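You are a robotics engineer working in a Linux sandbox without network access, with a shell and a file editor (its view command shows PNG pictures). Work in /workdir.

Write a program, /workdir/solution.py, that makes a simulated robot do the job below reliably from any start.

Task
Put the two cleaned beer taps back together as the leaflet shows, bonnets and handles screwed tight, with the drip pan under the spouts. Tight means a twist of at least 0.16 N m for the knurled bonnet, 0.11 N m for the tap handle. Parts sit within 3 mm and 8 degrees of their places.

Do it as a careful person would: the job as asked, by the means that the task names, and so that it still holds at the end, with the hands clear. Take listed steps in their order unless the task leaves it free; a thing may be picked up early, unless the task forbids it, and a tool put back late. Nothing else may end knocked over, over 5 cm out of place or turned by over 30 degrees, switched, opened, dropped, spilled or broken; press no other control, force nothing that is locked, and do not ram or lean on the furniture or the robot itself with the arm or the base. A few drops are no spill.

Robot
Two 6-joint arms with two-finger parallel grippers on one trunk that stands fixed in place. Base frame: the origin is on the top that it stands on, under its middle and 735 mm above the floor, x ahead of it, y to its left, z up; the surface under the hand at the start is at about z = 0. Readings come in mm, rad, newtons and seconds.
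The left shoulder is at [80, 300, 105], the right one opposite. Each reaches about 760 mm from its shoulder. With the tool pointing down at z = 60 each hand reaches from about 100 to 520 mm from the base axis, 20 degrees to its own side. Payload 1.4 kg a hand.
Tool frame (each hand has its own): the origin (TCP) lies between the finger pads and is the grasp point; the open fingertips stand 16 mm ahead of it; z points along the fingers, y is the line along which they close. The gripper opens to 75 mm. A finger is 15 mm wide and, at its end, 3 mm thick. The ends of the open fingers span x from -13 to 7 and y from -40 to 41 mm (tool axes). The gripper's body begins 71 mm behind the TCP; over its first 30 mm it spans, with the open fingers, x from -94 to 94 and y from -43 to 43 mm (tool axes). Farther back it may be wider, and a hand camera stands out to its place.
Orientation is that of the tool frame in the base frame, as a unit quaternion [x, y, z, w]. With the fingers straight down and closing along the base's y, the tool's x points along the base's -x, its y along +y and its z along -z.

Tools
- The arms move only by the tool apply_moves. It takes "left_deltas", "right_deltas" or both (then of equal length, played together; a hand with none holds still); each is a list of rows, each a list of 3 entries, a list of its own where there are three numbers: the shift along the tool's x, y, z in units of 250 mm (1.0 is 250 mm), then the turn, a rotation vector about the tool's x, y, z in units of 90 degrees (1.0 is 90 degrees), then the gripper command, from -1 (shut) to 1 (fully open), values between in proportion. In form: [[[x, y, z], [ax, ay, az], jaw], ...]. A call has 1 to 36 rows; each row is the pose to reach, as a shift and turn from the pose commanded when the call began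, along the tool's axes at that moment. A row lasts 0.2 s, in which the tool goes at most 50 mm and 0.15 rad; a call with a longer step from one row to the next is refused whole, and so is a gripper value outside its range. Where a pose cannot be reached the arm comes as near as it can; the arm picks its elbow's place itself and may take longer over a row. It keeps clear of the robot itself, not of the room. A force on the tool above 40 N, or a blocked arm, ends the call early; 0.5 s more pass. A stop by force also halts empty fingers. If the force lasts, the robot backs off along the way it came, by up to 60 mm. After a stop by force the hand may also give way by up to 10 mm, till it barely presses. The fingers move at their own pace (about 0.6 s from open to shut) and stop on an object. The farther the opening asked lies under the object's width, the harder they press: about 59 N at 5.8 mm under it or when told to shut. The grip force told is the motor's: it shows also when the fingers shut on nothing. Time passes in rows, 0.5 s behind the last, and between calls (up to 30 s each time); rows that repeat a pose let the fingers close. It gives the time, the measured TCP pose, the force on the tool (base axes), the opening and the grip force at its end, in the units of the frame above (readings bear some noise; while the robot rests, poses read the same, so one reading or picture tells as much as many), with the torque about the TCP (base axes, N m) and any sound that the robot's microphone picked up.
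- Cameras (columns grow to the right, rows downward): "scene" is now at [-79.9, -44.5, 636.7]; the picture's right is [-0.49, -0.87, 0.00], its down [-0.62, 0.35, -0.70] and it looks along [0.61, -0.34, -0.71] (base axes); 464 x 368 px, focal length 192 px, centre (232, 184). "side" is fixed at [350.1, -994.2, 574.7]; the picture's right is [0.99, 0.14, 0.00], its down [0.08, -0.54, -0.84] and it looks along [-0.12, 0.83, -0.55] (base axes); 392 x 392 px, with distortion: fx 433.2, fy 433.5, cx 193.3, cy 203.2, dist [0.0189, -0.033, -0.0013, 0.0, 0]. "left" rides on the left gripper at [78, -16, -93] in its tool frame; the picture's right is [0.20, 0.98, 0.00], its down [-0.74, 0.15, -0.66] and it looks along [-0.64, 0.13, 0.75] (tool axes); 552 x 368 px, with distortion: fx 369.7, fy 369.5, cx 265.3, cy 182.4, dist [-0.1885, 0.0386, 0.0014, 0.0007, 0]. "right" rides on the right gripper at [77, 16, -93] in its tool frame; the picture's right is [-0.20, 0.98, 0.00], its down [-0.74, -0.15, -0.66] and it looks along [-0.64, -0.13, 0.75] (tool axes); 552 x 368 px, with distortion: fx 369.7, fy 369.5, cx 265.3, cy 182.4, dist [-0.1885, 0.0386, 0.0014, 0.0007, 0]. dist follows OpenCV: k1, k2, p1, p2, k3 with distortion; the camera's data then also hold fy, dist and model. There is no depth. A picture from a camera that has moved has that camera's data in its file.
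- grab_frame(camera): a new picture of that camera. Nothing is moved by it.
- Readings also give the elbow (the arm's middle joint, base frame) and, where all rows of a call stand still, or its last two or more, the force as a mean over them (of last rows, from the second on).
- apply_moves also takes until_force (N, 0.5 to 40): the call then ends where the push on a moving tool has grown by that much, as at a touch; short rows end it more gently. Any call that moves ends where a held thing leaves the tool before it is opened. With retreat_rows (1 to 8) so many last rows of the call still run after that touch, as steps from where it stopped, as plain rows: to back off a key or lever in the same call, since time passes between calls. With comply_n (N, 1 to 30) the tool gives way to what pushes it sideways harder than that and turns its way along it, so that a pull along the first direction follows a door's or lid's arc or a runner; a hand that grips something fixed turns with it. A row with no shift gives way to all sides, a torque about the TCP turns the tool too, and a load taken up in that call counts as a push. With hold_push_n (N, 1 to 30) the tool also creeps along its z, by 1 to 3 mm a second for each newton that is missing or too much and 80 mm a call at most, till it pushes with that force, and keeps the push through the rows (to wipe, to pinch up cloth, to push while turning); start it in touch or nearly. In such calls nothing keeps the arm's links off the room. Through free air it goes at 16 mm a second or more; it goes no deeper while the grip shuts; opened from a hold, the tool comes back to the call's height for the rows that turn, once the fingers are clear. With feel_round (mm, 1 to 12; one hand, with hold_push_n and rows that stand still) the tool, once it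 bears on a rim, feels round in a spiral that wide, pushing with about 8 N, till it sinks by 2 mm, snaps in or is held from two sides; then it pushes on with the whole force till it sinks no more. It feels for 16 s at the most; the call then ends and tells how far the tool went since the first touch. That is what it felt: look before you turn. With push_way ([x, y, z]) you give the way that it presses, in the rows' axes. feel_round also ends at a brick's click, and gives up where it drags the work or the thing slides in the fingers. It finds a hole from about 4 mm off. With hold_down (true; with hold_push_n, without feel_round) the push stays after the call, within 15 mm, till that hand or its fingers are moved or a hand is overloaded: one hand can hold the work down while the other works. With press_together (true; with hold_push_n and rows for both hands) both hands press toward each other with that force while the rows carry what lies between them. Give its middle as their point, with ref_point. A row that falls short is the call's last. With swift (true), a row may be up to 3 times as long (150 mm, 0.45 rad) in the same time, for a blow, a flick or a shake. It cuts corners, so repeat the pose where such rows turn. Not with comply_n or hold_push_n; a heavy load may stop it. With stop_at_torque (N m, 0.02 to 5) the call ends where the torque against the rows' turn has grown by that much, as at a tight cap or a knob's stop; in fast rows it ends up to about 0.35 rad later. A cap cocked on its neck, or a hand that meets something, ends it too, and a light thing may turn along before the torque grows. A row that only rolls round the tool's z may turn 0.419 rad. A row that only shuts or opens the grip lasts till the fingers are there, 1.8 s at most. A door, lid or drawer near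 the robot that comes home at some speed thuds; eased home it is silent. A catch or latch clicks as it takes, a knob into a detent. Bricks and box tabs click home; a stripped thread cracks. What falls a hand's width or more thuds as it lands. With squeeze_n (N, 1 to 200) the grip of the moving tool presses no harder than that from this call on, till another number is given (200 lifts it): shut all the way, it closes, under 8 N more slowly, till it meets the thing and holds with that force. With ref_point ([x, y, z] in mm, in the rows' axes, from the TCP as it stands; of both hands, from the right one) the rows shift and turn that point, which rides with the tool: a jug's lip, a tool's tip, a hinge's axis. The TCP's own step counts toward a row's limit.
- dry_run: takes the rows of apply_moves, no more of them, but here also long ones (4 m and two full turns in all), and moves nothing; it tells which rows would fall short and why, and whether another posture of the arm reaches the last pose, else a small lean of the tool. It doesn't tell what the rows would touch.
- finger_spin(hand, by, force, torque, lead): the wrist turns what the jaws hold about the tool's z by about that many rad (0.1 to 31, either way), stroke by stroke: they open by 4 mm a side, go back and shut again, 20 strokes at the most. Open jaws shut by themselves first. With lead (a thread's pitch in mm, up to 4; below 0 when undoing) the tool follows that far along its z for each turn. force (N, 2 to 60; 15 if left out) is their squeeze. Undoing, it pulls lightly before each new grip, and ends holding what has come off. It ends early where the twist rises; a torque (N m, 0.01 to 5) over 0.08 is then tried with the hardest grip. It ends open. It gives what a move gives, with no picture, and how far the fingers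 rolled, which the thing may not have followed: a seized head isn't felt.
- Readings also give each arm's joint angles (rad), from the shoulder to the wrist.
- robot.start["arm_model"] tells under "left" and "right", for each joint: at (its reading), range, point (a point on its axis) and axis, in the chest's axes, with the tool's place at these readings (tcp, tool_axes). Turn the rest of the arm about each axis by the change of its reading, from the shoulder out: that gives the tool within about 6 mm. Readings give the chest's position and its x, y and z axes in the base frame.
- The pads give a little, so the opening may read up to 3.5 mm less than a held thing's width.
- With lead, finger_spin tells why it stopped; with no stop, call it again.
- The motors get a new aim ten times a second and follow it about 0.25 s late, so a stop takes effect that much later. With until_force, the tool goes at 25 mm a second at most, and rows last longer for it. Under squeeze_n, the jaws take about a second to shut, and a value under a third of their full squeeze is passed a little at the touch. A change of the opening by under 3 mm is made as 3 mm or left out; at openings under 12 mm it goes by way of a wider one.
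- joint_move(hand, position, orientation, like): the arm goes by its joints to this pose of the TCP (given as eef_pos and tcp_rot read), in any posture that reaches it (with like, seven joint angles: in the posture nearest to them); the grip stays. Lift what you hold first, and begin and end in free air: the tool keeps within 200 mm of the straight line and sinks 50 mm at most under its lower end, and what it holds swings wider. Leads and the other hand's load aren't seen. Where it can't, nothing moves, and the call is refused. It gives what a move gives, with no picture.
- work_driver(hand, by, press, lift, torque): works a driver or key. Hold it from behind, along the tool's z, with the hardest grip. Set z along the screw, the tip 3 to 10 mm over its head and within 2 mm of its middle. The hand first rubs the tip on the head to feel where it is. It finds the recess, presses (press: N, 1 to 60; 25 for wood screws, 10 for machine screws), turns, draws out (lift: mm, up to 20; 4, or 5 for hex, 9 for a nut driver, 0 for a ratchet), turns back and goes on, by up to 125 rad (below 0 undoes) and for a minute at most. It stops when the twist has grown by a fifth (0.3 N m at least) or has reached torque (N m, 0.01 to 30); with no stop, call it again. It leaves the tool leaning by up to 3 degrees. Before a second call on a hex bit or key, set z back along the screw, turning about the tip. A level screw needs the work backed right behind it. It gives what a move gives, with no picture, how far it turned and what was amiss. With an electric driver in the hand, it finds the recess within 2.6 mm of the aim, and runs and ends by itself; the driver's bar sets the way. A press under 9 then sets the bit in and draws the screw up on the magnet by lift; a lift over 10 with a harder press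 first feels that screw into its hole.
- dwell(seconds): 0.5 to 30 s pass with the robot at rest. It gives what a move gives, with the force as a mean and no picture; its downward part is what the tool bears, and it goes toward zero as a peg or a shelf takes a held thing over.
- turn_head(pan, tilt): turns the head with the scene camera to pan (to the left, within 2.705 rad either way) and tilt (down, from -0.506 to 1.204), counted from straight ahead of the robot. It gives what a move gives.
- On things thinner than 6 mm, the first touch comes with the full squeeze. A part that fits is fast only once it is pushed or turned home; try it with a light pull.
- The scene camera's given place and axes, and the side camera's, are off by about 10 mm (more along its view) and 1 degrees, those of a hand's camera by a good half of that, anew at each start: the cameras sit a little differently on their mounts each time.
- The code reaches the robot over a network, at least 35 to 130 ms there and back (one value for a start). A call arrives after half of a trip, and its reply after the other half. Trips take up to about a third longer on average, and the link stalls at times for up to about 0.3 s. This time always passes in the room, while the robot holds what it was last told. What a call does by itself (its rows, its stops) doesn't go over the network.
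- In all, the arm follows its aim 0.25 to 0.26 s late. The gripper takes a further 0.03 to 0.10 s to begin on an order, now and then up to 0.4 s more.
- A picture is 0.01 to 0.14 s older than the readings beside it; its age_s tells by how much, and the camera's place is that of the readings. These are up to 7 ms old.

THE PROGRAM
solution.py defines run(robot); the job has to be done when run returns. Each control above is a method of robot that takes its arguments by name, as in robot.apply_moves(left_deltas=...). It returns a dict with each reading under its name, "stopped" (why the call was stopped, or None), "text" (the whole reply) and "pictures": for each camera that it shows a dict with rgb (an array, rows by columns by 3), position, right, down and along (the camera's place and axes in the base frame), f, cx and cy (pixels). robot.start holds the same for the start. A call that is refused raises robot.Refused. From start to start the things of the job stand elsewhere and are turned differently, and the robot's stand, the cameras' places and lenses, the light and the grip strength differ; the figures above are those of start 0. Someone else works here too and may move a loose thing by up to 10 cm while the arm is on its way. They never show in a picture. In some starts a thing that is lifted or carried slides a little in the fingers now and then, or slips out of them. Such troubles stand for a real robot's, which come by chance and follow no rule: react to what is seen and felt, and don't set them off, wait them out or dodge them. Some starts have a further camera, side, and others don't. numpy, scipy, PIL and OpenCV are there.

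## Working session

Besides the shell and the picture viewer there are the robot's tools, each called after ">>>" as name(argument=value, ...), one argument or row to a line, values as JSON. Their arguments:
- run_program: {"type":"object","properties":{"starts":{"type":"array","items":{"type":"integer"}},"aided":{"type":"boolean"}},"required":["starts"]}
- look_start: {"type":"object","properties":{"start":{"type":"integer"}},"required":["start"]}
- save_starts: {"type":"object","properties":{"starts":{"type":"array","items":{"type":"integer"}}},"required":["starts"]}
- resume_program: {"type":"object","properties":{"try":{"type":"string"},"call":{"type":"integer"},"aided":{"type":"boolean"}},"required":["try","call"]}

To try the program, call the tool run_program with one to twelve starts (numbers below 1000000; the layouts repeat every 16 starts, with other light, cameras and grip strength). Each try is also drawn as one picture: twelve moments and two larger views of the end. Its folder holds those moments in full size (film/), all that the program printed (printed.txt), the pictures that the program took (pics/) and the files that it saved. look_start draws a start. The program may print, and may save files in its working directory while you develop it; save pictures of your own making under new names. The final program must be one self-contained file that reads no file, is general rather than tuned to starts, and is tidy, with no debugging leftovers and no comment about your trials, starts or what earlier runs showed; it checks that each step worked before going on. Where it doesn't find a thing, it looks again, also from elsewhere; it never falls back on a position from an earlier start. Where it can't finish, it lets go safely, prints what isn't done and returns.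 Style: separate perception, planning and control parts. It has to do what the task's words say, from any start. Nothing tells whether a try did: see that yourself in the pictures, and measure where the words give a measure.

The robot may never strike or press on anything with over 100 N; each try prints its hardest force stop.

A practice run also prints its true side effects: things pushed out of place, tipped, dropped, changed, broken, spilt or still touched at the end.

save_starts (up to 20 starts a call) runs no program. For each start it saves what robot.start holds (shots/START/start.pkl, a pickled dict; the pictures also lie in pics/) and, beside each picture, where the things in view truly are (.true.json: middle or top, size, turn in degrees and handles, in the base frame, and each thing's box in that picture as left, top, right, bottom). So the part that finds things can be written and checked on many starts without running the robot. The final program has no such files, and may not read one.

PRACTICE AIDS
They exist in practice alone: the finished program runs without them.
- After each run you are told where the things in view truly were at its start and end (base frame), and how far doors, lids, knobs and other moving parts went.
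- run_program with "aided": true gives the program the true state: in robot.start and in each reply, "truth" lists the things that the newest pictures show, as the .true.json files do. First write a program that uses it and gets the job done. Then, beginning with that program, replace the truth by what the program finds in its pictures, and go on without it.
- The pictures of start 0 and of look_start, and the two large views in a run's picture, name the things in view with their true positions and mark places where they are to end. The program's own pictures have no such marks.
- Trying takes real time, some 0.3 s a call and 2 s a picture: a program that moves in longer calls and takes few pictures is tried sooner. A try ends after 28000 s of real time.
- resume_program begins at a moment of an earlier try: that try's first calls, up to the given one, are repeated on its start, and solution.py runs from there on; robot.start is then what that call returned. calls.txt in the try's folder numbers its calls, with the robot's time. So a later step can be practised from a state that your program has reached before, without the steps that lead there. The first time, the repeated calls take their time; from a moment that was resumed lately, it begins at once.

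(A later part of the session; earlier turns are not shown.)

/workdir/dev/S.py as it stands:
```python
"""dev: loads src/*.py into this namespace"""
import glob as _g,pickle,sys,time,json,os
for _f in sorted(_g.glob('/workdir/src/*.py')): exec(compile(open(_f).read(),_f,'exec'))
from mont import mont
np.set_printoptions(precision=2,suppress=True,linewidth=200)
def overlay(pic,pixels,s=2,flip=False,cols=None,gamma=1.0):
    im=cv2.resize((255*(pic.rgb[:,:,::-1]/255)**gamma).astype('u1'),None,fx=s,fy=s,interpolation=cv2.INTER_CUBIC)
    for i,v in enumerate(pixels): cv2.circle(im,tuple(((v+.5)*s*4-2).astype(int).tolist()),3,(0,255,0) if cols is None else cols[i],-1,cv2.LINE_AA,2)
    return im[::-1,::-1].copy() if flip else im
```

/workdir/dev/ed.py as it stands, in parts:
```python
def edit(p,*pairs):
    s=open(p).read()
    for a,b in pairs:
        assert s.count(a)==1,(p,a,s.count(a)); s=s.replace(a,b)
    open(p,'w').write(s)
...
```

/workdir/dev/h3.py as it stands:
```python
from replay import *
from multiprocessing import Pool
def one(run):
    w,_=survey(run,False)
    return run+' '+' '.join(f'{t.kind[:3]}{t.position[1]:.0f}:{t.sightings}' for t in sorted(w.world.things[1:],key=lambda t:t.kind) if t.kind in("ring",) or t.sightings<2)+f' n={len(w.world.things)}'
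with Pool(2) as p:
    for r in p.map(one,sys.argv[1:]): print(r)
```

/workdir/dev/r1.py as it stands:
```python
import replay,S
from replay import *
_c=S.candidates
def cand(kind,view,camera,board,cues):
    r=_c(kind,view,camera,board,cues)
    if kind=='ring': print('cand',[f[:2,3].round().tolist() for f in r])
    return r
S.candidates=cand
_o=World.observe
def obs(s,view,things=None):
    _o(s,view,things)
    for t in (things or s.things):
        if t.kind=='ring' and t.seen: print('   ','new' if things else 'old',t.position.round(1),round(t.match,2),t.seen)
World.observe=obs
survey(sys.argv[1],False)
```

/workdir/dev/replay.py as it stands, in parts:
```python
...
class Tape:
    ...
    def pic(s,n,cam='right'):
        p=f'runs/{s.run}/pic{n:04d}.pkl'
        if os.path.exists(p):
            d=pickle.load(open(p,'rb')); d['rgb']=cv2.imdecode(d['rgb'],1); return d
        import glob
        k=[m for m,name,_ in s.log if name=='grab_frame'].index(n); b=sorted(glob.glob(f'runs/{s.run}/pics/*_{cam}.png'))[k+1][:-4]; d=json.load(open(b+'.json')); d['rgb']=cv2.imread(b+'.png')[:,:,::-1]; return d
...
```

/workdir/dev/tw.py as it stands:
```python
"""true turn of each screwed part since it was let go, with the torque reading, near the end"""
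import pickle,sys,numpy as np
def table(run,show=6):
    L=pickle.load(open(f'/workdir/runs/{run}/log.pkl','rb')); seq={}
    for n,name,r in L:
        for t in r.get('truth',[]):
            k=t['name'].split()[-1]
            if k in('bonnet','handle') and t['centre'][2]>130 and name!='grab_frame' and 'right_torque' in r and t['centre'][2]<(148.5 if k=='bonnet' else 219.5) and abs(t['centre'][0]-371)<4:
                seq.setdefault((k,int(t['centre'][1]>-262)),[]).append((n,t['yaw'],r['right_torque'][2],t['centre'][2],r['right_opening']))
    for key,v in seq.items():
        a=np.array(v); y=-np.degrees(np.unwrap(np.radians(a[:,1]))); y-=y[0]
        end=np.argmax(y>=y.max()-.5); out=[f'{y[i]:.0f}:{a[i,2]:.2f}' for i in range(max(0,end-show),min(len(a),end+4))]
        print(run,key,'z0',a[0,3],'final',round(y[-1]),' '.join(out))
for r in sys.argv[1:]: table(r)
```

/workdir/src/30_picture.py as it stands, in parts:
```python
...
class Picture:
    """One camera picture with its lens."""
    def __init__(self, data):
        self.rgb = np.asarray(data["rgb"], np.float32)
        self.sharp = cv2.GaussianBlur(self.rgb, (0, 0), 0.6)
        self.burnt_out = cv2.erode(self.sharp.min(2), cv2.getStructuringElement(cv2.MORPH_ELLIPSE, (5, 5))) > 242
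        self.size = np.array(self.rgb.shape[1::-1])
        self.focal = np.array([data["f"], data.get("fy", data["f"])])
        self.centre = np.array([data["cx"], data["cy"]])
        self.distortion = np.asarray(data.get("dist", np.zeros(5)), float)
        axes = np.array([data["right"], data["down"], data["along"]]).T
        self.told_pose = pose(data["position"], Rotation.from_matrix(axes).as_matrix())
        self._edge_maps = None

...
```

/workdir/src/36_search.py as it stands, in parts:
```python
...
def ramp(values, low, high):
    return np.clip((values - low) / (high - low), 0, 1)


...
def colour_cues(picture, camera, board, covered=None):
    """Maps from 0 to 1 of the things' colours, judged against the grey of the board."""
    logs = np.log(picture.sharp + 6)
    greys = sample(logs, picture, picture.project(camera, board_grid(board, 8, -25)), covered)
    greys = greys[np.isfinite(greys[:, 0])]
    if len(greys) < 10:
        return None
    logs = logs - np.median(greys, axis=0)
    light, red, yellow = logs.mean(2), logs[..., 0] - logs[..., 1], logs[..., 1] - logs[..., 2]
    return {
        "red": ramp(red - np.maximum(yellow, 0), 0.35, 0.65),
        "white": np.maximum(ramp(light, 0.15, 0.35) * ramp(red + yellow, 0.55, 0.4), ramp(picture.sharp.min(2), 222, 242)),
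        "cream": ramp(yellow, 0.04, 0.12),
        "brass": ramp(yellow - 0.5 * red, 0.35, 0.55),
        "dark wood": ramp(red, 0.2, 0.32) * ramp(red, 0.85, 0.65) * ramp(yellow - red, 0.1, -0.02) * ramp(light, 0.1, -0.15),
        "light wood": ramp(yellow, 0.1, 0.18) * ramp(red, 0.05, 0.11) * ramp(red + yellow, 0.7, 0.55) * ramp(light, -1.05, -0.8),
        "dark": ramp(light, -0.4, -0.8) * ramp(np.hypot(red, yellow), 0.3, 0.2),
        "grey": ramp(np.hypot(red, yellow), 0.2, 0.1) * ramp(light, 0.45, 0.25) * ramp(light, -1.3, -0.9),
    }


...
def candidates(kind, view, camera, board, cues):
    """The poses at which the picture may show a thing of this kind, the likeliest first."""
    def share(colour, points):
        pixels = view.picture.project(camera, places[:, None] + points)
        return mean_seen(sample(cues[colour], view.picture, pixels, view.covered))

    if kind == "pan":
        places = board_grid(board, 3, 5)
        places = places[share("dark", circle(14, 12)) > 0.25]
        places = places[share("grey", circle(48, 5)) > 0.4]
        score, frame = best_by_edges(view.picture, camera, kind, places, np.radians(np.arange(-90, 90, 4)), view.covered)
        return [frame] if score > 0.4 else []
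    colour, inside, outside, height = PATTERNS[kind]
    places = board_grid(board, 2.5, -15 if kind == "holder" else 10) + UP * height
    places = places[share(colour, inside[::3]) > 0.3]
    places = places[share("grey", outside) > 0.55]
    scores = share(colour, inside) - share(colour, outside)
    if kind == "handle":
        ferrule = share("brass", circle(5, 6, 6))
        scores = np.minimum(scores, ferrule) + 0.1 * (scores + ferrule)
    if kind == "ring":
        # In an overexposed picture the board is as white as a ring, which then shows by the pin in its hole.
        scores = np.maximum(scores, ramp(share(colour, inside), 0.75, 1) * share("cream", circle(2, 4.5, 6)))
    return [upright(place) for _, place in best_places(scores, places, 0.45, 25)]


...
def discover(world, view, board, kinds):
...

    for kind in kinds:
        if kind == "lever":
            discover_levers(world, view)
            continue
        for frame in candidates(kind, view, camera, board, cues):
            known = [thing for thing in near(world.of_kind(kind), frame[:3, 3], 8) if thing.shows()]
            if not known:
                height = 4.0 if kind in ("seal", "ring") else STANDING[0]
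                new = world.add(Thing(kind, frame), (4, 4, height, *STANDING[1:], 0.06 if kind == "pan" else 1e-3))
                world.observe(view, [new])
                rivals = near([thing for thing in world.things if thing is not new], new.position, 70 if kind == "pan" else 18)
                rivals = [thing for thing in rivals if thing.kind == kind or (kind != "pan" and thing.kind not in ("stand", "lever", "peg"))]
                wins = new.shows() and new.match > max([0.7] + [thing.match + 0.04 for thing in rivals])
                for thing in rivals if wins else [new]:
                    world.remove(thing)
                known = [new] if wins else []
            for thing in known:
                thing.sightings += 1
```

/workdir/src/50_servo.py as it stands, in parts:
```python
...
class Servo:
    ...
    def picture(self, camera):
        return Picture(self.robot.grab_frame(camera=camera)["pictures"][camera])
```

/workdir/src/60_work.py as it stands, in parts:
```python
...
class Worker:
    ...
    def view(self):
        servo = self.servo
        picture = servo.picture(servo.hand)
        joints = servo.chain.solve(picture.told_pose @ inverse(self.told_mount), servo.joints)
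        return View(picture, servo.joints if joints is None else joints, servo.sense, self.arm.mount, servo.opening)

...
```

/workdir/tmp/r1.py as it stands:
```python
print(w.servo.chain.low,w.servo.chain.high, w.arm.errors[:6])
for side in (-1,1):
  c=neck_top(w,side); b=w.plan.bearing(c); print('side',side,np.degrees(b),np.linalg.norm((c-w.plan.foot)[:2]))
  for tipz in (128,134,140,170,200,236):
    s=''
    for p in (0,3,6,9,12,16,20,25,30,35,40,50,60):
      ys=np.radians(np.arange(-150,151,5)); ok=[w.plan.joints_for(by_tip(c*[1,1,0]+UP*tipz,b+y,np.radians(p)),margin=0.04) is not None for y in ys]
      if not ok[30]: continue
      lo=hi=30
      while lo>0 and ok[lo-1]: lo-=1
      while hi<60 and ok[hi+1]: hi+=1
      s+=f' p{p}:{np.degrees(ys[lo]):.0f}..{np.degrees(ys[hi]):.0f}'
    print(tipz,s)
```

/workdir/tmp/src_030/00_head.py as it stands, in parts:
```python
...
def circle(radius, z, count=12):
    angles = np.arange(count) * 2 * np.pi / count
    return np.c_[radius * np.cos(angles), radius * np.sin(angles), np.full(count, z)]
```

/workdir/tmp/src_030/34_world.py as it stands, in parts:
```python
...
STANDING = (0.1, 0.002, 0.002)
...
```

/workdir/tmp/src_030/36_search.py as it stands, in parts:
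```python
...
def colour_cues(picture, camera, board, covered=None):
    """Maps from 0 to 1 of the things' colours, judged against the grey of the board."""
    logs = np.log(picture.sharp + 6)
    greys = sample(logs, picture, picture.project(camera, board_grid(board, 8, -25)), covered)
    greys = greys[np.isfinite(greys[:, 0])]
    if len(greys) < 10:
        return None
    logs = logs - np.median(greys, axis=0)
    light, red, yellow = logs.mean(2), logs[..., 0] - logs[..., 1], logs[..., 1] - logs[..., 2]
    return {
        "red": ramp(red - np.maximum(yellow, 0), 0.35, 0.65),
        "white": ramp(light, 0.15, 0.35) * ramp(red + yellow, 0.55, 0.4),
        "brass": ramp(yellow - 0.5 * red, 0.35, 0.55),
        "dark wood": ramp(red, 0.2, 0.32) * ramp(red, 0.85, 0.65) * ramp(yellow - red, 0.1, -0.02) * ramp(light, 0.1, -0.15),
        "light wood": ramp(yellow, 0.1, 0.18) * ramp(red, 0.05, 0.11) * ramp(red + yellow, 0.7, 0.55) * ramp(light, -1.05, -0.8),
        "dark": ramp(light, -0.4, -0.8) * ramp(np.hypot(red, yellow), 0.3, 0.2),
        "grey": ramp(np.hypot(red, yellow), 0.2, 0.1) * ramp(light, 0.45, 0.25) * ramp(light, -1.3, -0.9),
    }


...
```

```bash
cd /workdir && export PYTHONPATH=$PYTHONPATH:dev && python - <<'E'
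from ed import *
edit('src/36_search.py',
('''        "white": np.maximum(ramp(light, 0.15, 0.35) * ramp(red + yellow, 0.55, 0.4), ramp(picture.sharp.min(2), 222, 242)),
''','''        "white": ramp(light, 0.15, 0.35) * ramp(red + yellow, 0.55, 0.4),
        "glare": ramp(picture.sharp.min(2), 215, 235) * ramp(red + yellow, 0.1, 0.05),
'''),
('''    places = places[share(colour, inside[::3]) > 0.3]
''','''    places = places[share(colour, inside[::3]) + (share("glare", inside[::3]) if kind == "ring" else 0) > 0.3]
'''),
('''        scores = np.maximum(scores, ramp(share(colour, inside), 0.75, 1) * share("cream", circle(2, 4.5, 6)))
''','''        scores = np.maximum(scores, ramp(share("glare", inside), 0.75, 1) * share("cream", circle(2, 4.5, 6)))
'''),
('''new.match > max([0.7] + ''','''new.match > max([0.7 - 0.4 * view.picture.burnt_out.mean()] + '''))
E
python dev/r1.py 031_start51
```

```text
cand [[344.0, -97.0]]
cand []
cand []
cand [[268.0, -31.0]]
    new [266.4 -31.9   4.5] 0.65 24
    old [266.8 -31.    2.7] 0.59 35
cand [[268.0, -31.0]]
    old [266.1 -31.5   3.7] 0.43 1
cand []
    old [266.7 -30.7   3.1] 0.61 22
cand []
cand []
cand []
cand []
cand [[274.0, -483.0]]
    new [ 273.  -481.3    3.3] 0.64 32
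    old [ 273.1 -481.6    2.8] 0.65 30
cand [[274.0, -483.0]]
    old [ 273.3 -481.8    2.3] 0.7 22
cand []
```

```bash
cd /workdir && export PYTHONPATH=$PYTHONPATH:dev && python - <<'E'
from ed import *
edit('src/36_search.py',
('''new.match > max([0.7 - 0.4 * view.picture.burnt_out.mean()] + ''','''new.match > max([0.55 if faint else 0.7] + '''),
('''                height = 4.0 if kind in ("seal", "ring") else STANDING[0]
''','''                faint = kind == "ring" and view.picture.burnt_out.mean() > 0.08
                height = 4.0 if kind in ("seal", "ring") and not faint else STANDING[0]
'''))
E
python dev/r1.py 031_start51; python - <<'E'
from replay import *
for run in ('031_start51','031_start55','030_start43','026_start20','026_start27'):
    t=Tape(run); print(run,[round(float(Picture(t.pic(n)).burnt_out.mean()),2) for n in range(9,36,2)])
E
python dev/h3.py 031_start55 031_start63 031_start54 030_start43
```

```text
cand [[344.0, -97.0]]
    new [334.2 -99.7   8. ] 0.52 33
cand []
cand []
cand [[271.0, -28.0]]
    new [266.1 -33.3   8. ] 0.75 20
    old [265.3 -33.9   8. ] 0.63 32
cand [[271.0, -31.0]]
    old [265.2 -33.9   8. ] 0.42 3
cand []
    old [265.5 -33.7   8. ] 0.64 22
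cand []
cand []
cand []
cand []
cand [[273.0, -481.0]]
    new [ 271.6 -479.2    8. ] 0.63 32
    old [ 271.6 -479.     8. ] 0.62 31
cand [[274.0, -483.0]]
    old [ 271.3 -478.6    8. ] 0.67 24
cand []
031_start51 [0.37, 0.44, 0.42, 0.4, 0.35, 0.32, 0.42, 0.47, 0.27, 0.18, 0.13, 0.23, 0.17, 0.36]
031_start55 [0.0, 0.02, 0.01, 0.0, 0.0, 0.0, 0.01, 0.01, 0.0, 0.0, 0.0, 0.0, 0.0, 0.03]
030_start43 [0.04, 0.05, 0.02, 0.06, 0.06, 0.03, 0.02, 0.09, 0.0, 0.0, 0.0, 0.01, 0.04, 0.04]
026_start20 [0.05, 0.04, 0.07, 0.06, 0.03, 0.0, 0.04, 0.08, 0.03, 0.0, 0.0, 0.0, 0.03, 0.04]
026_start27 [0.04, 0.02, 0.0, 0.01, 0.01, 0.02, 0.02, 0.02, 0.01, 0.0, 0.0, 0.0, 0.03, 0.03]
031_start55 rin-33:6 rin-484:6 n=14
031_start63 rin-34:4 rin-484:5 n=14
031_start54 rin-39:5 rin-490:6 n=14
030_start43 rin-45:5 rin-493:6 n=14
```

```bash
cd /workdir && export PYTHONPATH=$PYTHONPATH:dev && python - <<'E'
from ed import *
edit('src/36_search.py',
('''view.picture.burnt_out.mean() > 0.08''','''view.picture.overexposed'''))
edit('src/30_picture.py',
('''        self.burnt_out = cv2.erode(self.sharp.min(2), cv2.getStructuringElement(cv2.MORPH_ELLIPSE, (5, 5))) > 242
''','''        clipped = cv2.erode(self.sharp.min(2), cv2.getStructuringElement(cv2.MORPH_ELLIPSE, (5, 5))) > 242
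        self.overexposed = clipped.mean() > 0.11
        self.burnt_out = clipped & self.overexposed
'''))
E
python dev/build.py solution.py dev/harness.py
python dev/ev.py 031 | grep "54\|56" | cut -c1-900; python dev/slid.py 2>&1 | tail -20 | cut -c1-200
```

```text
031_start54 [47] !! apply_moves ['stopped in row 13 (right hand): the held thing left the tool; the commanded pose is now the measured one']; [47] pan at [353, -577, 18] tilt 0; [48] T: the arm stopped in row 13 (right hand): the held thing left the tool; the commanded pose is now the measured one
031_start56 [463] !! apply_moves ['stopped in row 5 (right hand): the held thing left the tool; the commanded pose is now the measured one']; [463] bonnet at [370, -52, 19] tilt 0; [464] T: the arm stopped in row 5 (right hand): the held thing left the tool; the commanded pose is now the measured one; [473] handle at [444, -58, 53] tilt 5; [480] handle at [441, -54, 53] tilt 8; [484] !! apply_moves ['stopped in row 5 (right hand): the held thing left the tool; the commanded pose is now the measured one']; [485] T: the arm stopped in row 5 (right hand): the held thing left the tool; the commanded pose is now the measured one
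```

>>> run_program(
  starts=[51,61,73,100,88,99,80,89,83,67,74,91],
  aided=true,
)

```text
start 51: the program ran to its end; ended at 1848 s after 946 calls; force stops 0; side effects: none; picture: runs/034_start51/film.png
truly, at the start (base frame, mm): tap lever middle [355.0, -100.0, 42.0], turned -90.0 degrees; tap seal middle [280.0, -420.0, 19.0], turned -90.0 degrees; tap lever middle [355.0, -420.0, 42.0], turned 0.0 degrees; bearing ring middle [280.0, -485.0, 20.0], turned -90.0 degrees; drip pan middle [350.0, -570.0, 18.0], turned 0.0 degrees; knurled bonnet middle [360.0, -20.0, 19.0], turned -90.0 degrees; tap handle middle [440.0, -60.0, 53.0], turned -90.0 degrees; knurled bonnet middle [360.0, -500.0, 19.0], turned -90.0 degrees; tap handle middle [440.0, -460.0, 53.0], turned -90.0 degrees; wash basket middle [355.0, 302.0, 50.0], turned 0.0 degrees; tap board middle [350.0, -260.0, 13.0], turned -90.0 degrees; tap stand middle [380.0, -260.0, 77.0], turned -90.0 degrees; small wooden bin middle [425.0, -790.0, 38.0], turned -90.0 degrees; tap leaflet middle [656.0, -23.0, 133.0], turned -89.0 degrees
truly, at the end (base frame, mm): tap lever middle [372.0, -212.0, 151.0], turned -89.0 degrees; tap lever middle [372.0, -308.0, 151.0], turned -91.0 degrees; drip pan middle [332.0, -260.0, 32.0], turned 90.0 degrees; knurled bonnet middle [372.0, -212.0, 142.0], turned 109.0 degrees; tap handle middle [372.0, -212.0, 213.0], turned -107.0 degrees; knurled bonnet middle [372.0, -308.0, 142.0], turned 174.0 degrees; tap handle middle [372.0, -308.0, 213.0], turned -69.0 degrees; wash basket middle [355.0, 302.0, 50.0], turned 0.0 degrees; tap stand middle [380.0, -260.0, 77.0], turned -90.0 degrees; tap board middle [350.0, -260.0, 13.0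], turned -90.0 degrees; tap leaflet middle [656.0, -23.0, 133.0], turned -89.0 degrees
Both taps are put together and the drip pan is in place.
real 3895 cpu 173 calls 946

start 61: the program ran to its end; ended at 1717 s after 887 calls; force stops 0; side effects: none; picture: runs/034_start61/film.png
truly, at the start (base frame, mm): tap lever middle [355.0, -100.0, 42.0], turned -90.0 degrees; bearing ring middle [280.0, -35.0, 20.0], turned -90.0 degrees; tap seal middle [280.0, -420.0, 19.0], turned -90.0 degrees; tap lever middle [355.0, -420.0, 42.0], turned 0.0 degrees; bearing ring middle [280.0, -485.0, 20.0], turned -90.0 degrees; drip pan middle [350.0, -570.0, 18.0], turned 0.0 degrees; knurled bonnet middle [360.0, -20.0, 19.0], turned -90.0 degrees; tap handle middle [440.0, -60.0, 53.0], turned -90.0 degrees; knurled bonnet middle [360.0, -500.0, 19.0], turned -90.0 degrees; tap handle middle [440.0, -460.0, 53.0], turned -90.0 degrees; wash basket middle [355.0, 302.0, 50.0], turned 0.0 degrees; tap leaflet middle [621.0, 25.0, 133.0], turned -91.0 degrees; tap board middle [350.0, -260.0, 13.0], turned -90.0 degrees; tap stand middle [380.0, -261.0, 77.0], turned -90.0 degrees; small wooden bin middle [425.0, -790.0, 38.0], turned -90.0 degrees
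truly, at the end (base frame, mm): tap lever middle [372.0, -213.0, 151.0], turned -91.0 degrees; bearing ring middle [372.0, -212.0, 145.0], turned -127.0 degrees; tap lever middle [371.0, -309.0, 151.0], turned -90.0 degrees; bearing ring middle [372.0, -309.0, 145.0], turned -52.0 degrees; drip pan middle [331.0, -262.0, 32.0], turned 90.0 degrees; knurled bonnet middle [372.0, -213.0, 142.0], turned 107.0 degrees; tap handle middle [372.0, -213.0, 213.0], turned -105.0 degrees; knurled bonnet middle [371.0, -309.0, 142.0], turned 174.0 degrees; tap handle middle [371.0, -309.0, 213.0], turned -68.0 degrees; wash basket middle [355.0, 302.0, 50.0], turned 0.0 degrees; tap stand middle [380.0, -261.0, 77.0], turned -90.0 degrees; tap board middle [350.0, -260.0, 13.0], turned -90.0 degrees; tap leaflet middle [621.0, 25.0, 133.0], turned -91.0 degrees
Both taps are put together and the drip pan is in place.
real 3563 cpu 169 calls 887

start 73: the program ran to its end; ended at 1668 s after 907 calls; force stops 0; side effects: none; picture: runs/034_start73/film.png
truly, at the start (base frame, mm): tap seal middle [280.0, -100.0, 19.0], turned -90.0 degrees; tap lever middle [355.0, -100.0, 42.0], turned -90.0 degrees; bearing ring middle [280.0, -35.0, 20.0], turned -90.0 degrees; tap seal middle [280.0, -420.0, 19.0], turned -90.0 degrees; tap lever middle [355.0, -420.0, 42.0], turned 0.0 degrees; bearing ring middle [280.0, -485.0, 20.0], turned -90.0 degrees; drip pan middle [350.0, -570.0, 18.0], turned 0.0 degrees; knurled bonnet middle [360.0, -20.0, 19.0], turned -90.0 degrees; tap handle middle [440.0, -60.0, 53.0], turned -90.0 degrees; knurled bonnet middle [360.0, -500.0, 19.0], turned -90.0 degrees; tap handle middle [440.0, -460.0, 53.0], turned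 -90.0 degrees; wash basket middle [355.0, 302.0, 50.0], turned 0.0 degrees; tap leaflet middle [644.0, 81.0, 133.0], turned -91.0 degrees; tap board middle [350.0, -260.0, 13.0], turned -90.0 degrees; small wooden bin middle [425.0, -790.0, 38.0], turned -90.0 degrees; tap stand middle [380.0, -260.0, 77.0], turned -90.0 degrees
truly, at the end (base frame, mm): tap seal middle [372.0, -212.0, 132.0], turned -117.0 degrees; tap lever middle [372.0, -212.0, 151.0], turned -90.0 degrees; bearing ring middle [372.0, -212.0, 145.0], turned -126.0 degrees; tap seal middle [372.0, -308.0, 132.0], turned -64.0 degrees; tap lever middle [372.0, -308.0, 151.0], turned -90.0 degrees; bearing ring middle [372.0, -308.0, 145.0], turned -54.0 degrees; drip pan middle [331.0, -260.0, 32.0], turned 90.0 degrees; knurled bonnet middle [372.0, -212.0, 142.0], turned 108.0 degrees; tap handle middle [372.0, -212.0, 213.0], turned -107.0 degrees; knurled bonnet middle [372.0, -308.0, 142.0], turned 170.0 degrees; tap handle middle [372.0, -308.0, 213.0], turned -69.0 degrees; wash basket middle [355.0, 302.0, 50.0], turned 0.0 degrees; tap stand middle [380.0, -260.0, 77.0], turned -90.0 degrees; tap board middle [350.0, -260.0, 13.0], turned -90.0 degrees; tap leaflet middle [644.0, 81.0, 133.0], turned -91.0 degrees
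Both taps are put together and the drip pan is in place.
real 3366 cpu 160 calls 907

start 100: the program ran to its end; ended at 1733 s after 909 calls; force stops 0; side effects: none; picture: runs/034_start100/film.png
truly, at the start (base frame, mm): tap seal middle [280.0, -100.0, 19.0], turned -90.0 degrees; bearing ring middle [280.0, -35.0, 20.0], turned -90.0 degrees; tap seal middle [280.0, -420.0, 19.0], turned -90.0 degrees; tap lever middle [355.0, -420.0, 42.0], turned 0.0 degrees; bearing ring middle [280.0, -485.0, 20.0], turned -90.0 degrees; drip pan middle [350.0, -570.0, 18.0], turned 0.0 degrees; knurled bonnet middle [360.0, -20.0, 19.0], turned -90.0 degrees; tap handle middle [440.0, -60.0, 53.0], turned -90.0 degrees; knurled bonnet middle [360.0, -500.0, 19.0], turned -90.0 degrees; tap handle middle [440.0, -460.0, 53.0], turned -90.0 degrees; wash basket middle [355.0, 302.0, 50.0], turned 0.0 degrees; tap leaflet middle [629.0, 45.0, 133.0], turned -92.0 degrees; tap board middle [350.0, -260.0, 13.0], turned -90.0 degrees; small wooden bin middle [425.0, -790.0, 38.0], turned -90.0 degrees; tap stand middle [380.0, -260.0, 77.0], turned -90.0 degrees
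truly, at the end (base frame, mm): tap seal middle [372.0, -212.0, 132.0], turned -120.0 degrees; bearing ring middle [373.0, -212.0, 145.0], turned -125.0 degrees; tap seal middle [372.0, -307.0, 132.0], turned -64.0 degrees; tap lever middle [372.0, -308.0, 151.0], turned 91.0 degrees; bearing ring middle [372.0, -308.0, 145.0], turned -55.0 degrees; drip pan middle [332.0, -260.0, 32.0], turned 90.0 degrees; knurled bonnet middle [372.0, -212.0, 142.0], turned 103.0 degrees; tap handle middle [372.0, -212.0, 213.0], turned -107.0 degrees; knurled bonnet middle [372.0, -308.0, 142.0], turned 168.0 degrees; tap handle middle [372.0, -308.0, 213.0], turned -69.0 degrees; wash basket middle [355.0, 302.0, 50.0], turned 0.0 degrees; tap stand middle [380.0, -260.0, 77.0], turned -90.0 degrees; tap board middle [350.0, -260.0, 13.0], turned -90.0 degrees; tap leaflet middle [629.0, 45.0, 133.0], turned -92.0 degrees
Both taps are put together and the drip pan is in place.
real 3498 cpu 171 calls 909

start 88: the program ran to its end; ended at 1776 s after 930 calls; force stops 0; side effects: none; picture: runs/034_start88/film.png
truly, at the start (base frame, mm): tap lever middle [355.0, -100.0, 42.0], turned -90.0 degrees; bearing ring middle [280.0, -35.0, 20.0], turned -90.0 degrees; tap seal middle [280.0, -420.0, 19.0], turned -90.0 degrees; tap lever middle [355.0, -420.0, 42.0], turned 0.0 degrees; bearing ring middle [280.0, -485.0, 20.0], turned -90.0 degrees; drip pan middle [350.0, -570.0, 18.0], turned 0.0 degrees; knurled bonnet middle [360.0, -20.0, 19.0], turned -90.0 degrees; tap handle middle [440.0, -60.0, 53.0], turned -90.0 degrees; knurled bonnet middle [360.0, -500.0, 19.0], turned -90.0 degrees; tap handle middle [440.0, -460.0, 53.0], turned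 -90.0 degrees; wash basket middle [355.0, 302.0, 50.0], turned 0.0 degrees; tap leaflet middle [636.0, 128.0, 133.0], turned -90.0 degrees; tap board middle [350.0, -260.0, 13.0], turned -90.0 degrees; small wooden bin middle [425.0, -790.0, 38.0], turned -90.0 degrees; tap stand middle [380.0, -260.0, 77.0], turned -90.0 degrees
truly, at the end (base frame, mm): tap lever middle [372.0, -212.0, 151.0], turned -91.0 degrees; bearing ring middle [371.0, -212.0, 145.0], turned -124.0 degrees; tap lever middle [372.0, -307.0, 151.0], turned -91.0 degrees; bearing ring middle [372.0, -308.0, 145.0], turned -54.0 degrees; drip pan middle [331.0, -260.0, 32.0], turned 90.0 degrees; knurled bonnet middle [372.0, -212.0, 142.0], turned 108.0 degrees; tap handle middle [372.0, -212.0, 213.0], turned -107.0 degrees; knurled bonnet middle [372.0, -308.0, 142.0], turned 166.0 degrees; tap handle middle [372.0, -307.0, 213.0], turned -70.0 degrees; wash basket middle [355.0, 302.0, 50.0], turned 0.0 degrees; tap stand middle [380.0, -260.0, 77.0], turned -90.0 degrees; tap board middle [350.0, -260.0, 13.0], turned -90.0 degrees; tap leaflet middle [636.0, 128.0, 133.0], turned -90.0 degrees
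Both taps are put together and the drip pan is in place.
real 3465 cpu 173 calls 930

start 99: the program ran to its end; ended at 1731 s after 900 calls; force stops 0; side effects: none; picture: runs/034_start99/film.png
truly, at the start (base frame, mm): tap lever middle [355.0, -101.0, 42.0], turned -90.0 degrees; bearing ring middle [280.0, -35.0, 20.0], turned -90.0 degrees; tap seal middle [280.0, -421.0, 19.0], turned -90.0 degrees; tap lever middle [355.0, -421.0, 42.0], turned 0.0 degrees; bearing ring middle [280.0, -486.0, 20.0], turned -90.0 degrees; drip pan middle [350.0, -571.0, 18.0], turned 0.0 degrees; knurled bonnet middle [360.0, -20.0, 19.0], turned -90.0 degrees; tap handle middle [440.0, -61.0, 53.0], turned -90.0 degrees; knurled bonnet middle [360.0, -501.0, 19.0], turned -90.0 degrees; tap handle middle [440.0, -461.0, 53.0], turned -90.0 degrees; wash basket middle [355.0, 302.0, 50.0], turned 0.0 degrees; tap board middle [350.0, -261.0, 13.0], turned -90.0 degrees; tap stand middle [378.0, -264.0, 77.0], turned -90.0 degrees; small wooden bin middle [425.0, -790.0, 38.0], turned -90.0 degrees; tap leaflet middle [656.0, -23.0, 133.0], turned -89.0 degrees
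truly, at the end (base frame, mm): tap lever middle [370.0, -215.0, 151.0], turned -90.0 degrees; bearing ring middle [370.0, -215.0, 145.0], turned -126.0 degrees; tap lever middle [370.0, -311.0, 151.0], turned -90.0 degrees; bearing ring middle [370.0, -311.0, 145.0], turned -52.0 degrees; drip pan middle [329.0, -264.0, 32.0], turned 90.0 degrees; knurled bonnet middle [370.0, -215.0, 142.0], turned 105.0 degrees; tap handle middle [370.0, -215.0, 213.0], turned -107.0 degrees; knurled bonnet middle [370.0, -311.0, 142.0], turned 169.0 degrees; tap handle middle [370.0, -311.0, 213.0], turned -69.0 degrees; wash basket middle [355.0, 302.0, 50.0], turned 0.0 degrees; tap stand middle [378.0, -263.0, 77.0], turned -90.0 degrees; tap board middle [350.0, -260.0, 13.0], turned -90.0 degrees; tap leaflet middle [656.0, -23.0, 133.0], turned -89.0 degrees
Both taps are put together and the drip pan is in place.
real 3527 cpu 167 calls 900

start 80: the program ran to its end; ended at 1762 s after 929 calls; force stops 0; side effects: none; picture: runs/034_start80/film.png
truly, at the start (base frame, mm): tap lever middle [355.0, -100.0, 42.0], turned -90.0 degrees; tap seal middle [280.0, -420.0, 19.0], turned -90.0 degrees; tap lever middle [355.0, -420.0, 42.0], turned 0.0 degrees; bearing ring middle [280.0, -485.0, 20.0], turned -90.0 degrees; drip pan middle [350.0, -570.0, 18.0], turned 0.0 degrees; knurled bonnet middle [360.0, -20.0, 19.0], turned -90.0 degrees; tap handle middle [440.0, -60.0, 53.0], turned -90.0 degrees; knurled bonnet middle [360.0, -500.0, 19.0], turned -90.0 degrees; tap handle middle [440.0, -460.0, 53.0], turned -90.0 degrees; wash basket middle [355.0, 302.0, 50.0], turned 0.0 degrees; tap leaflet middle [641.0, 87.0, 133.0], turned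 -84.0 degrees; tap board middle [350.0, -260.0, 13.0], turned -90.0 degrees; tap stand middle [380.0, -260.0, 77.0], turned -90.0 degrees; small wooden bin middle [425.0, -790.0, 38.0], turned -90.0 degrees
truly, at the end (base frame, mm): tap lever middle [372.0, -212.0, 151.0], turned -90.0 degrees; tap lever middle [372.0, -308.0, 151.0], turned -89.0 degrees; bearing ring middle [372.0, -308.0, 145.0], turned -52.0 degrees; drip pan middle [332.0, -259.0, 32.0], turned 90.0 degrees; knurled bonnet middle [372.0, -212.0, 142.0], turned 108.0 degrees; tap handle middle [372.0, -212.0, 213.0], turned -107.0 degrees; knurled bonnet middle [372.0, -308.0, 142.0], turned 169.0 degrees; tap handle middle [372.0, -308.0, 213.0], turned -69.0 degrees; wash basket middle [355.0, 302.0, 50.0], turned 0.0 degrees; tap stand middle [380.0, -260.0, 77.0], turned -90.0 degrees; tap board middle [350.0, -260.0, 13.0], turned -90.0 degrees; tap leaflet middle [641.0, 87.0, 133.0], turned -84.0 degrees
Both taps are put together and the drip pan is in place.
real 3754 cpu 175 calls 929

start 89: the program ran to its end; ended at 1843 s after 957 calls; force stops 0; side effects: none; picture: runs/034_start89/film.png
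truly, at the start (base frame, mm): tap lever middle [355.0, -100.0, 42.0], turned -90.0 degrees; tap seal middle [280.0, -420.0, 19.0], turned -90.0 degrees; tap lever middle [355.0, -420.0, 42.0], turned 0.0 degrees; bearing ring middle [280.0, -485.0, 20.0], turned -90.0 degrees; drip pan middle [350.0, -570.0, 18.0], turned 0.0 degrees; knurled bonnet middle [360.0, -20.0, 19.0], turned -90.0 degrees; tap handle middle [440.0, -60.0, 53.0], turned -90.0 degrees; knurled bonnet middle [360.0, -500.0, 19.0], turned -90.0 degrees; tap handle middle [440.0, -460.0, 53.0], turned -90.0 degrees; wash basket middle [355.0, 302.0, 50.0], turned 0.0 degrees; tap leaflet middle [644.0, 81.0, 133.0], turned -91.0 degrees; tap board middle [350.0, -260.0, 13.0], turned -90.0 degrees; small wooden bin middle [425.0, -790.0, 38.0], turned -90.0 degrees; tap stand middle [380.0, -260.0, 77.0], turned -90.0 degrees
truly, at the end (base frame, mm): tap lever middle [372.0, -212.0, 151.0], turned -90.0 degrees; tap lever middle [372.0, -308.0, 151.0], turned -89.0 degrees; drip pan middle [332.0, -259.0, 32.0], turned 90.0 degrees; knurled bonnet middle [372.0, -212.0, 142.0], turned 108.0 degrees; tap handle middle [372.0, -212.0, 213.0], turned -108.0 degrees; knurled bonnet middle [372.0, -308.0, 142.0], turned 169.0 degrees; tap handle middle [372.0, -308.0, 213.0], turned -69.0 degrees; wash basket middle [355.0, 302.0, 50.0], turned 0.0 degrees; tap stand middle [380.0, -260.0, 77.0], turned -90.0 degrees; tap board middle [350.0, -260.0, 13.0], turned -90.0 degrees; tap leaflet middle [644.0, 81.0, 133.0], turned -91.0 degrees
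Both taps are put together and the drip pan is in place.
real 3820 cpu 177 calls 957

start 83: the program ran to its end; ended at 1857 s after 928 calls; force stops 0; side effects: none; picture: runs/034_start83/film.png
truly, at the start (base frame, mm): tap lever middle [355.0, -100.0, 42.0], turned -90.0 degrees; tap seal middle [280.0, -420.0, 19.0], turned -90.0 degrees; tap lever middle [355.0, -420.0, 42.0], turned 0.0 degrees; bearing ring middle [280.0, -485.0, 20.0], turned -90.0 degrees; drip pan middle [350.0, -570.0, 18.0], turned 0.0 degrees; knurled bonnet middle [360.0, -20.0, 19.0], turned -90.0 degrees; tap handle middle [440.0, -60.0, 53.0], turned -90.0 degrees; knurled bonnet middle [360.0, -500.0, 19.0], turned -90.0 degrees; tap handle middle [440.0, -460.0, 53.0], turned -90.0 degrees; wash basket middle [355.0, 302.0, 50.0], turned 0.0 degrees; tap board middle [350.0, -260.0, 13.0], turned -90.0 degrees; tap stand middle [380.0, -260.0, 77.0], turned -90.0 degrees; small wooden bin middle [425.0, -790.0, 38.0], turned -90.0 degrees; tap leaflet middle [656.0, -23.0, 133.0], turned -89.0 degrees
truly, at the end (base frame, mm): tap lever middle [371.0, -212.0, 151.0], turned -90.0 degrees; tap lever middle [371.0, -308.0, 151.0], turned -89.0 degrees; drip pan middle [331.0, -261.0, 32.0], turned 90.0 degrees; knurled bonnet middle [372.0, -212.0, 142.0], turned 107.0 degrees; tap handle middle [371.0, -212.0, 213.0], turned -107.0 degrees; knurled bonnet middle [372.0, -308.0, 142.0], turned 169.0 degrees; tap handle middle [371.0, -308.0, 213.0], turned -67.0 degrees; wash basket middle [355.0, 302.0, 50.0], turned 0.0 degrees; tap stand middle [380.0, -260.0, 77.0], turned -90.0 degrees; tap board middle [350.0, -260.0, 13.0], turned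 -90.0 degrees; tap leaflet middle [656.0, -23.0, 133.0], turned -89.0 degrees
Both taps are put together and the drip pan is in place.
real 3862 cpu 175 calls 928

start 67: the program ran to its end; ended at 87 s after 52 calls; force stops 0; side effects: none; picture: runs/034_start67/film.png
truly, at the start (base frame, mm): tap lever middle [355.0, -100.0, 42.0], turned -90.0 degrees; bearing ring middle [280.0, -35.0, 20.0], turned -90.0 degrees; tap seal middle [280.0, -420.0, 19.0], turned -90.0 degrees; tap lever middle [355.0, -420.0, 42.0], turned 0.0 degrees; bearing ring middle [280.0, -485.0, 20.0], turned -90.0 degrees; drip pan middle [350.0, -570.0, 18.0], turned 0.0 degrees; knurled bonnet middle [360.0, -20.0, 19.0], turned -90.0 degrees; tap handle middle [440.0, -60.0, 53.0], turned -90.0 degrees; knurled bonnet middle [360.0, -500.0, 19.0], turned -90.0 degrees; tap handle middle [440.0, -460.0, 53.0], turned -90.0 degrees; wash basket middle [355.0, 302.0, 50.0], turned 0.0 degrees; tap board middle [350.0, -260.0, 13.0], turned -90.0 degrees; tap stand middle [380.0, -260.0, 77.0], turned -90.0 degrees; small wooden bin middle [425.0, -790.0, 38.0], turned -90.0 degrees; tap leaflet middle [656.0, -23.0, 133.0], turned -89.0 degrees
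truly, at the end (base frame, mm): tap lever middle [355.0, -100.0, 42.0], turned -90.0 degrees; bearing ring middle [280.0, -35.0, 20.0], turned -90.0 degrees; tap seal middle [280.0, -420.0, 19.0], turned -90.0 degrees; tap lever middle [355.0, -420.0, 42.0], turned 0.0 degrees; bearing ring middle [280.0, -485.0, 20.0], turned -90.0 degrees; drip pan middle [413.0, -579.0, 18.0], turned 0.0 degrees; knurled bonnet middle [360.0, -20.0, 19.0], turned -90.0 degrees; tap handle middle [440.0, -60.0, 53.0], turned -90.0 degrees; knurled bonnet middle [360.0, -500.0, 19.0], turned -90.0 degrees; tap handle middle [440.0, -460.0, 53.0], turned -90.0 degrees; wash basket middle [355.0, 302.0, 50.0], turned 0.0 degrees; tap stand middle [380.0, -260.0, 77.0], turned -90.0 degrees; tap board middle [350.0, -260.0, 13.0], turned -90.0 degrees; tap leaflet middle [656.0, -23.0, 133.0], turned -89.0 degrees
Stopped because there is no room for the hand. Not done: drip pan, seal of the right tap, seal of the left tap, lever of the right tap, lever of the left tap, ring of the right tap, ring of the left tap, bonnet of the right tap, bonnet of the left tap, handle of the right tap, handle of the left tap.
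real 188 cpu 28 calls 52

start 74: the program ran to its end; ended at 1705 s after 918 calls; force stops 0; side effects: none; picture: runs/034_start74/film.png
truly, at the start (base frame, mm): tap lever middle [355.0, -100.0, 42.0], turned -90.0 degrees; bearing ring middle [280.0, -35.0, 20.0], turned -90.0 degrees; tap seal middle [280.0, -420.0, 19.0], turned -90.0 degrees; tap lever middle [355.0, -420.0, 42.0], turned 0.0 degrees; bearing ring middle [280.0, -485.0, 20.0], turned -90.0 degrees; drip pan middle [350.0, -570.0, 18.0], turned 0.0 degrees; knurled bonnet middle [360.0, -20.0, 19.0], turned -90.0 degrees; tap handle middle [440.0, -60.0, 53.0], turned -90.0 degrees; knurled bonnet middle [360.0, -500.0, 19.0], turned -90.0 degrees; tap handle middle [440.0, -460.0, 53.0], turned -90.0 degrees; wash basket middle [355.0, 302.0, 50.0], turned 0.0 degrees; tap board middle [350.0, -260.0, 13.0], turned -90.0 degrees; tap leaflet middle [638.0, 2.0, 133.0], turned -95.0 degrees; tap stand middle [380.0, -260.0, 77.0], turned -90.0 degrees; small wooden bin middle [425.0, -790.0, 38.0], turned -90.0 degrees
truly, at the end (base frame, mm): tap lever middle [372.0, -211.0, 151.0], turned -90.0 degrees; bearing ring middle [372.0, -212.0, 145.0], turned -126.0 degrees; tap lever middle [372.0, -308.0, 151.0], turned -91.0 degrees; bearing ring middle [372.0, -308.0, 145.0], turned -53.0 degrees; drip pan middle [331.0, -259.0, 32.0], turned 90.0 degrees; knurled bonnet middle [372.0, -212.0, 142.0], turned 104.0 degrees; tap handle middle [372.0, -211.0, 213.0], turned -107.0 degrees; knurled bonnet middle [372.0, -308.0, 142.0], turned 169.0 degrees; tap handle middle [372.0, -308.0, 213.0], turned -69.0 degrees; wash basket middle [355.0, 302.0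, 50.0], turned 0.0 degrees; tap stand middle [380.0, -260.0, 77.0], turned -90.0 degrees; tap board middle [350.0, -260.0, 13.0], turned -90.0 degrees; tap leaflet middle [638.0, 2.0, 133.0], turned -95.0 degrees
Both taps are put together and the drip pan is in place.
real 3549 cpu 163 calls 918

start 91: the program ran to its end; ended at 1687 s after 896 calls; force stops 0; side effects: none; picture: runs/034_start91/film.png
truly, at the start (base frame, mm): tap lever middle [354.0, -101.0, 42.0], turned -90.0 degrees; bearing ring middle [280.0, -36.0, 20.0], turned -90.0 degrees; tap seal middle [279.0, -421.0, 19.0], turned -90.0 degrees; tap lever middle [354.0, -421.0, 42.0], turned 0.0 degrees; bearing ring middle [280.0, -486.0, 20.0], turned -90.0 degrees; drip pan middle [349.0, -571.0, 18.0], turned 0.0 degrees; knurled bonnet middle [360.0, -21.0, 19.0], turned -90.0 degrees; tap handle middle [439.0, -61.0, 53.0], turned -90.0 degrees; knurled bonnet middle [359.0, -501.0, 19.0], turned -90.0 degrees; tap handle middle [439.0, -461.0, 53.0], turned -90.0 degrees; wash basket middle [355.0, 302.0, 50.0], turned 0.0 degrees; tap leaflet middle [642.0, 47.0, 133.0], turned -86.0 degrees; tap board middle [349.0, -261.0, 13.0], turned -90.0 degrees; tap stand middle [377.0, -266.0, 77.0], turned -90.0 degrees; small wooden bin middle [425.0, -790.0, 38.0], turned -90.0 degrees
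truly, at the end (base frame, mm): tap lever middle [370.0, -217.0, 151.0], turned -89.0 degrees; bearing ring middle [370.0, -217.0, 145.0], turned -131.0 degrees; tap lever middle [369.0, -314.0, 151.0], turned 92.0 degrees; bearing ring middle [369.0, -313.0, 145.0], turned -52.0 degrees; drip pan middle [330.0, -264.0, 32.0], turned 90.0 degrees; knurled bonnet middle [370.0, -217.0, 142.0], turned 107.0 degrees; tap handle middle [370.0, -217.0, 213.0], turned -108.0 degrees; knurled bonnet middle [369.0, -313.0, 142.0], turned 166.0 degrees; tap handle middle [369.0, -314.0, 213.0], turned -68.0 degrees; wash basket middle [355.0, 302.0, 50.0], turned 0.0 degrees; tap stand middle [378.0, -265.0, 77.0], turned -90.0 degrees; tap board middle [349.0, -261.0, 13.0], turned -90.0 degrees; tap leaflet middle [642.0, 47.0, 133.0], turned -86.0 degrees
Both taps are put together and the drip pan is in place.
real 3522 cpu 164 calls 896
```

```bash
cd /workdir && export PYTHONPATH=$PYTHONPATH:dev; python dev/ev.py 034 | sed 's/; the commanded pose is now the measured one//g' | cut -c1-420; tail -22 runs/034_start67/trace.txt | cut -c1-170; python dev/tw.py $(ls runs | grep ^034) | awk '{printf "%s ", $7} END {print ""}'
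```

```text
034_start51 [225] T: the lever is not where it should be
034_start61 
034_start67 [38] pan at [413, -579, 18] tilt 0; [39] T: the pan is not where it should be; [43] T: there is no room for the hand
034_start73 
034_start74 
034_start80 
034_start83 
034_start88 
034_start89 [461] !! apply_moves ['stopped in row 7 (right hand): the held thing left the tool']; [461] bonnet at [378, -75, 19] tilt 0; [462] T: the arm stopped in row 7 (right hand): the held thing left the tool
034_start91 
034_start99 
034_start100 
[33|54] look [ 258.3 -378.8  165.6] corr [-0.6  0.5 -0.   2.8  1.7  1.8] st74 se80
[35|56] look [ 274.5 -321.4  164.1] corr [ 0.6 -0.3  0.1 -0.6 -2.1 -0.6] st72
[35|56] SURVEY [('stand', [370, -258, 0], 0), ('bonnet', [351, -499, 0], 7), ('handle', [430, -57, 0], 6), ('holder', [345, -418, 0], 6), ('holder', [345, -97, 0], 6), ('
[35|56] CHECKPOINT pan call 35
[37|60] look [ 339.4 -569.3   88.9] corr [-0.6 -1.  -1.2  5.1 -1.9 -4. ] pa81
[39|62] look [ 339.  -566.6   46.5] corr [ 0.7  0.9  0.1  1.2 -3.   4.2] pa30
[39|62] TROUBLE the pan is not where it should be  <- lay_pan bring_pan take_pan take miss
[40|64] grip (75.0,) 74.7 0.2
[41|66] slide err [ 0.1 -0.2  1.4 -3.  -2.3  1.9] F [-4.7  2.9 -3.7]
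[43|70] look [ 298.  -526.6  137.8] corr [-0.4 -0.5  0.  -0.5  0.7 -0.6] bo81
[43|70] TROUBLE there is no room for the hand  <- lay_pan bring_pan take_pan take roomiest
[44|72] grip (75.0,) 74.7 0.1
[45|74] slide err [-0.  -0.1 -0.4 -0.1 -0.2  0.3] F [-6.6  6.1 -5.8]
[45|74] TROUBLE there is no room for the hand  <- lay_pan bring_pan take_pan take roomiest
[46|75] grip (75.0,) 74.7 0.1
[47|77] slide err [-1.   0.9  1.9 -3.7 -2.4 -1.3] F [ 0.2 -0.1 -3.5]
[47|77] TROUBLE there is no room for the hand  <- lay_pan bring_pan take_pan take roomiest
[48|78] grip (75.0,) 74.7 0.0
[49|81] slide err [-0.6  0.7  1.7 -4.8 -5.1 -1.9] F [ 0.4  0.3 -3.6]
[49|81] TROUBLE there is no room for the hand  <- lay_pan bring_pan take_pan take roomiest
[50|82] grip (75.0,) 74.7 0.1
[51|84] slide err [-0.8  0.8  1.6 -2.9 -3.   1.6] F [-0.5  0.2 -4.7]
1214 1216 1441 1441 1215 1213 1442 1440 1215 1214 1441 1441 1216 1213 1441 1441 1216 1217 1442 1442 1214 1214 1441 1441 1214 1214 1442 1442 1214 1212 1442 1441 1214 1213 1442 1441 1216 1214 1441 1441 1214 1216 1442 1440 
```

```bash
cd /workdir && export PYTHONPATH=$PYTHONPATH:dev && python dev/fake.py 034_start67 pan "
import pickle
v=pickle.load(open('/workdir/runs/034_start67/view0043.pkl','rb'))
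pan=w.world.of_kind('pan')[0]; pan.pose=shifted(pan.pose,[63,-9,0])
room=w.room_for(pan)
for pitch in (0,.1,.2):
  for yaw in (0,np.pi):
    tools=[by_tip(pan.point(z=7+r),yaw,pitch) for r in (0,15,40)]
    print(pitch,yaw,[w.plan.joints_for(t,margin=-1) for t in tools][:1],[round(room.gap(t),1) for t in tools],room.stops_tips(tools[0]))
"; python dev/sv.py 034_start67 2 1 39,43 all
```

```text
0 0 [array([-0.6,  0.9,  0.9,  1.3,  1.6, -0.7])] [np.float64(7.0), np.float64(22.0), 30.0] False
0 3.141592653589793 [array([-0.7,  0.6,  1.5,  1.1,  1.6,  2.4])] [np.float64(7.0), np.float64(22.0), 30.0] False
0.1 0 [array([-0.6,  0.8,  1.1,  1.1,  1.5, -0.7])] [np.float64(6.3), np.float64(21.3), 30.0] False
0.1 3.141592653589793 [array([-0.7,  0.7,  1.3,  1.2,  1.7,  2.4])] [np.float64(6.3), np.float64(21.3), 30.0] False
0.2 0 [array([-0.7,  0.7,  1.3,  1. ,  1.5, -0.7])] [np.float64(5.6), np.float64(20.6), 30.0] False
0.2 3.141592653589793 [array([-0.7,  0.7,  1.2,  1.4,  1.7,  2.4])] [np.float64(5.6), np.float64(20.6), 30.0] False
ok 0 0
```

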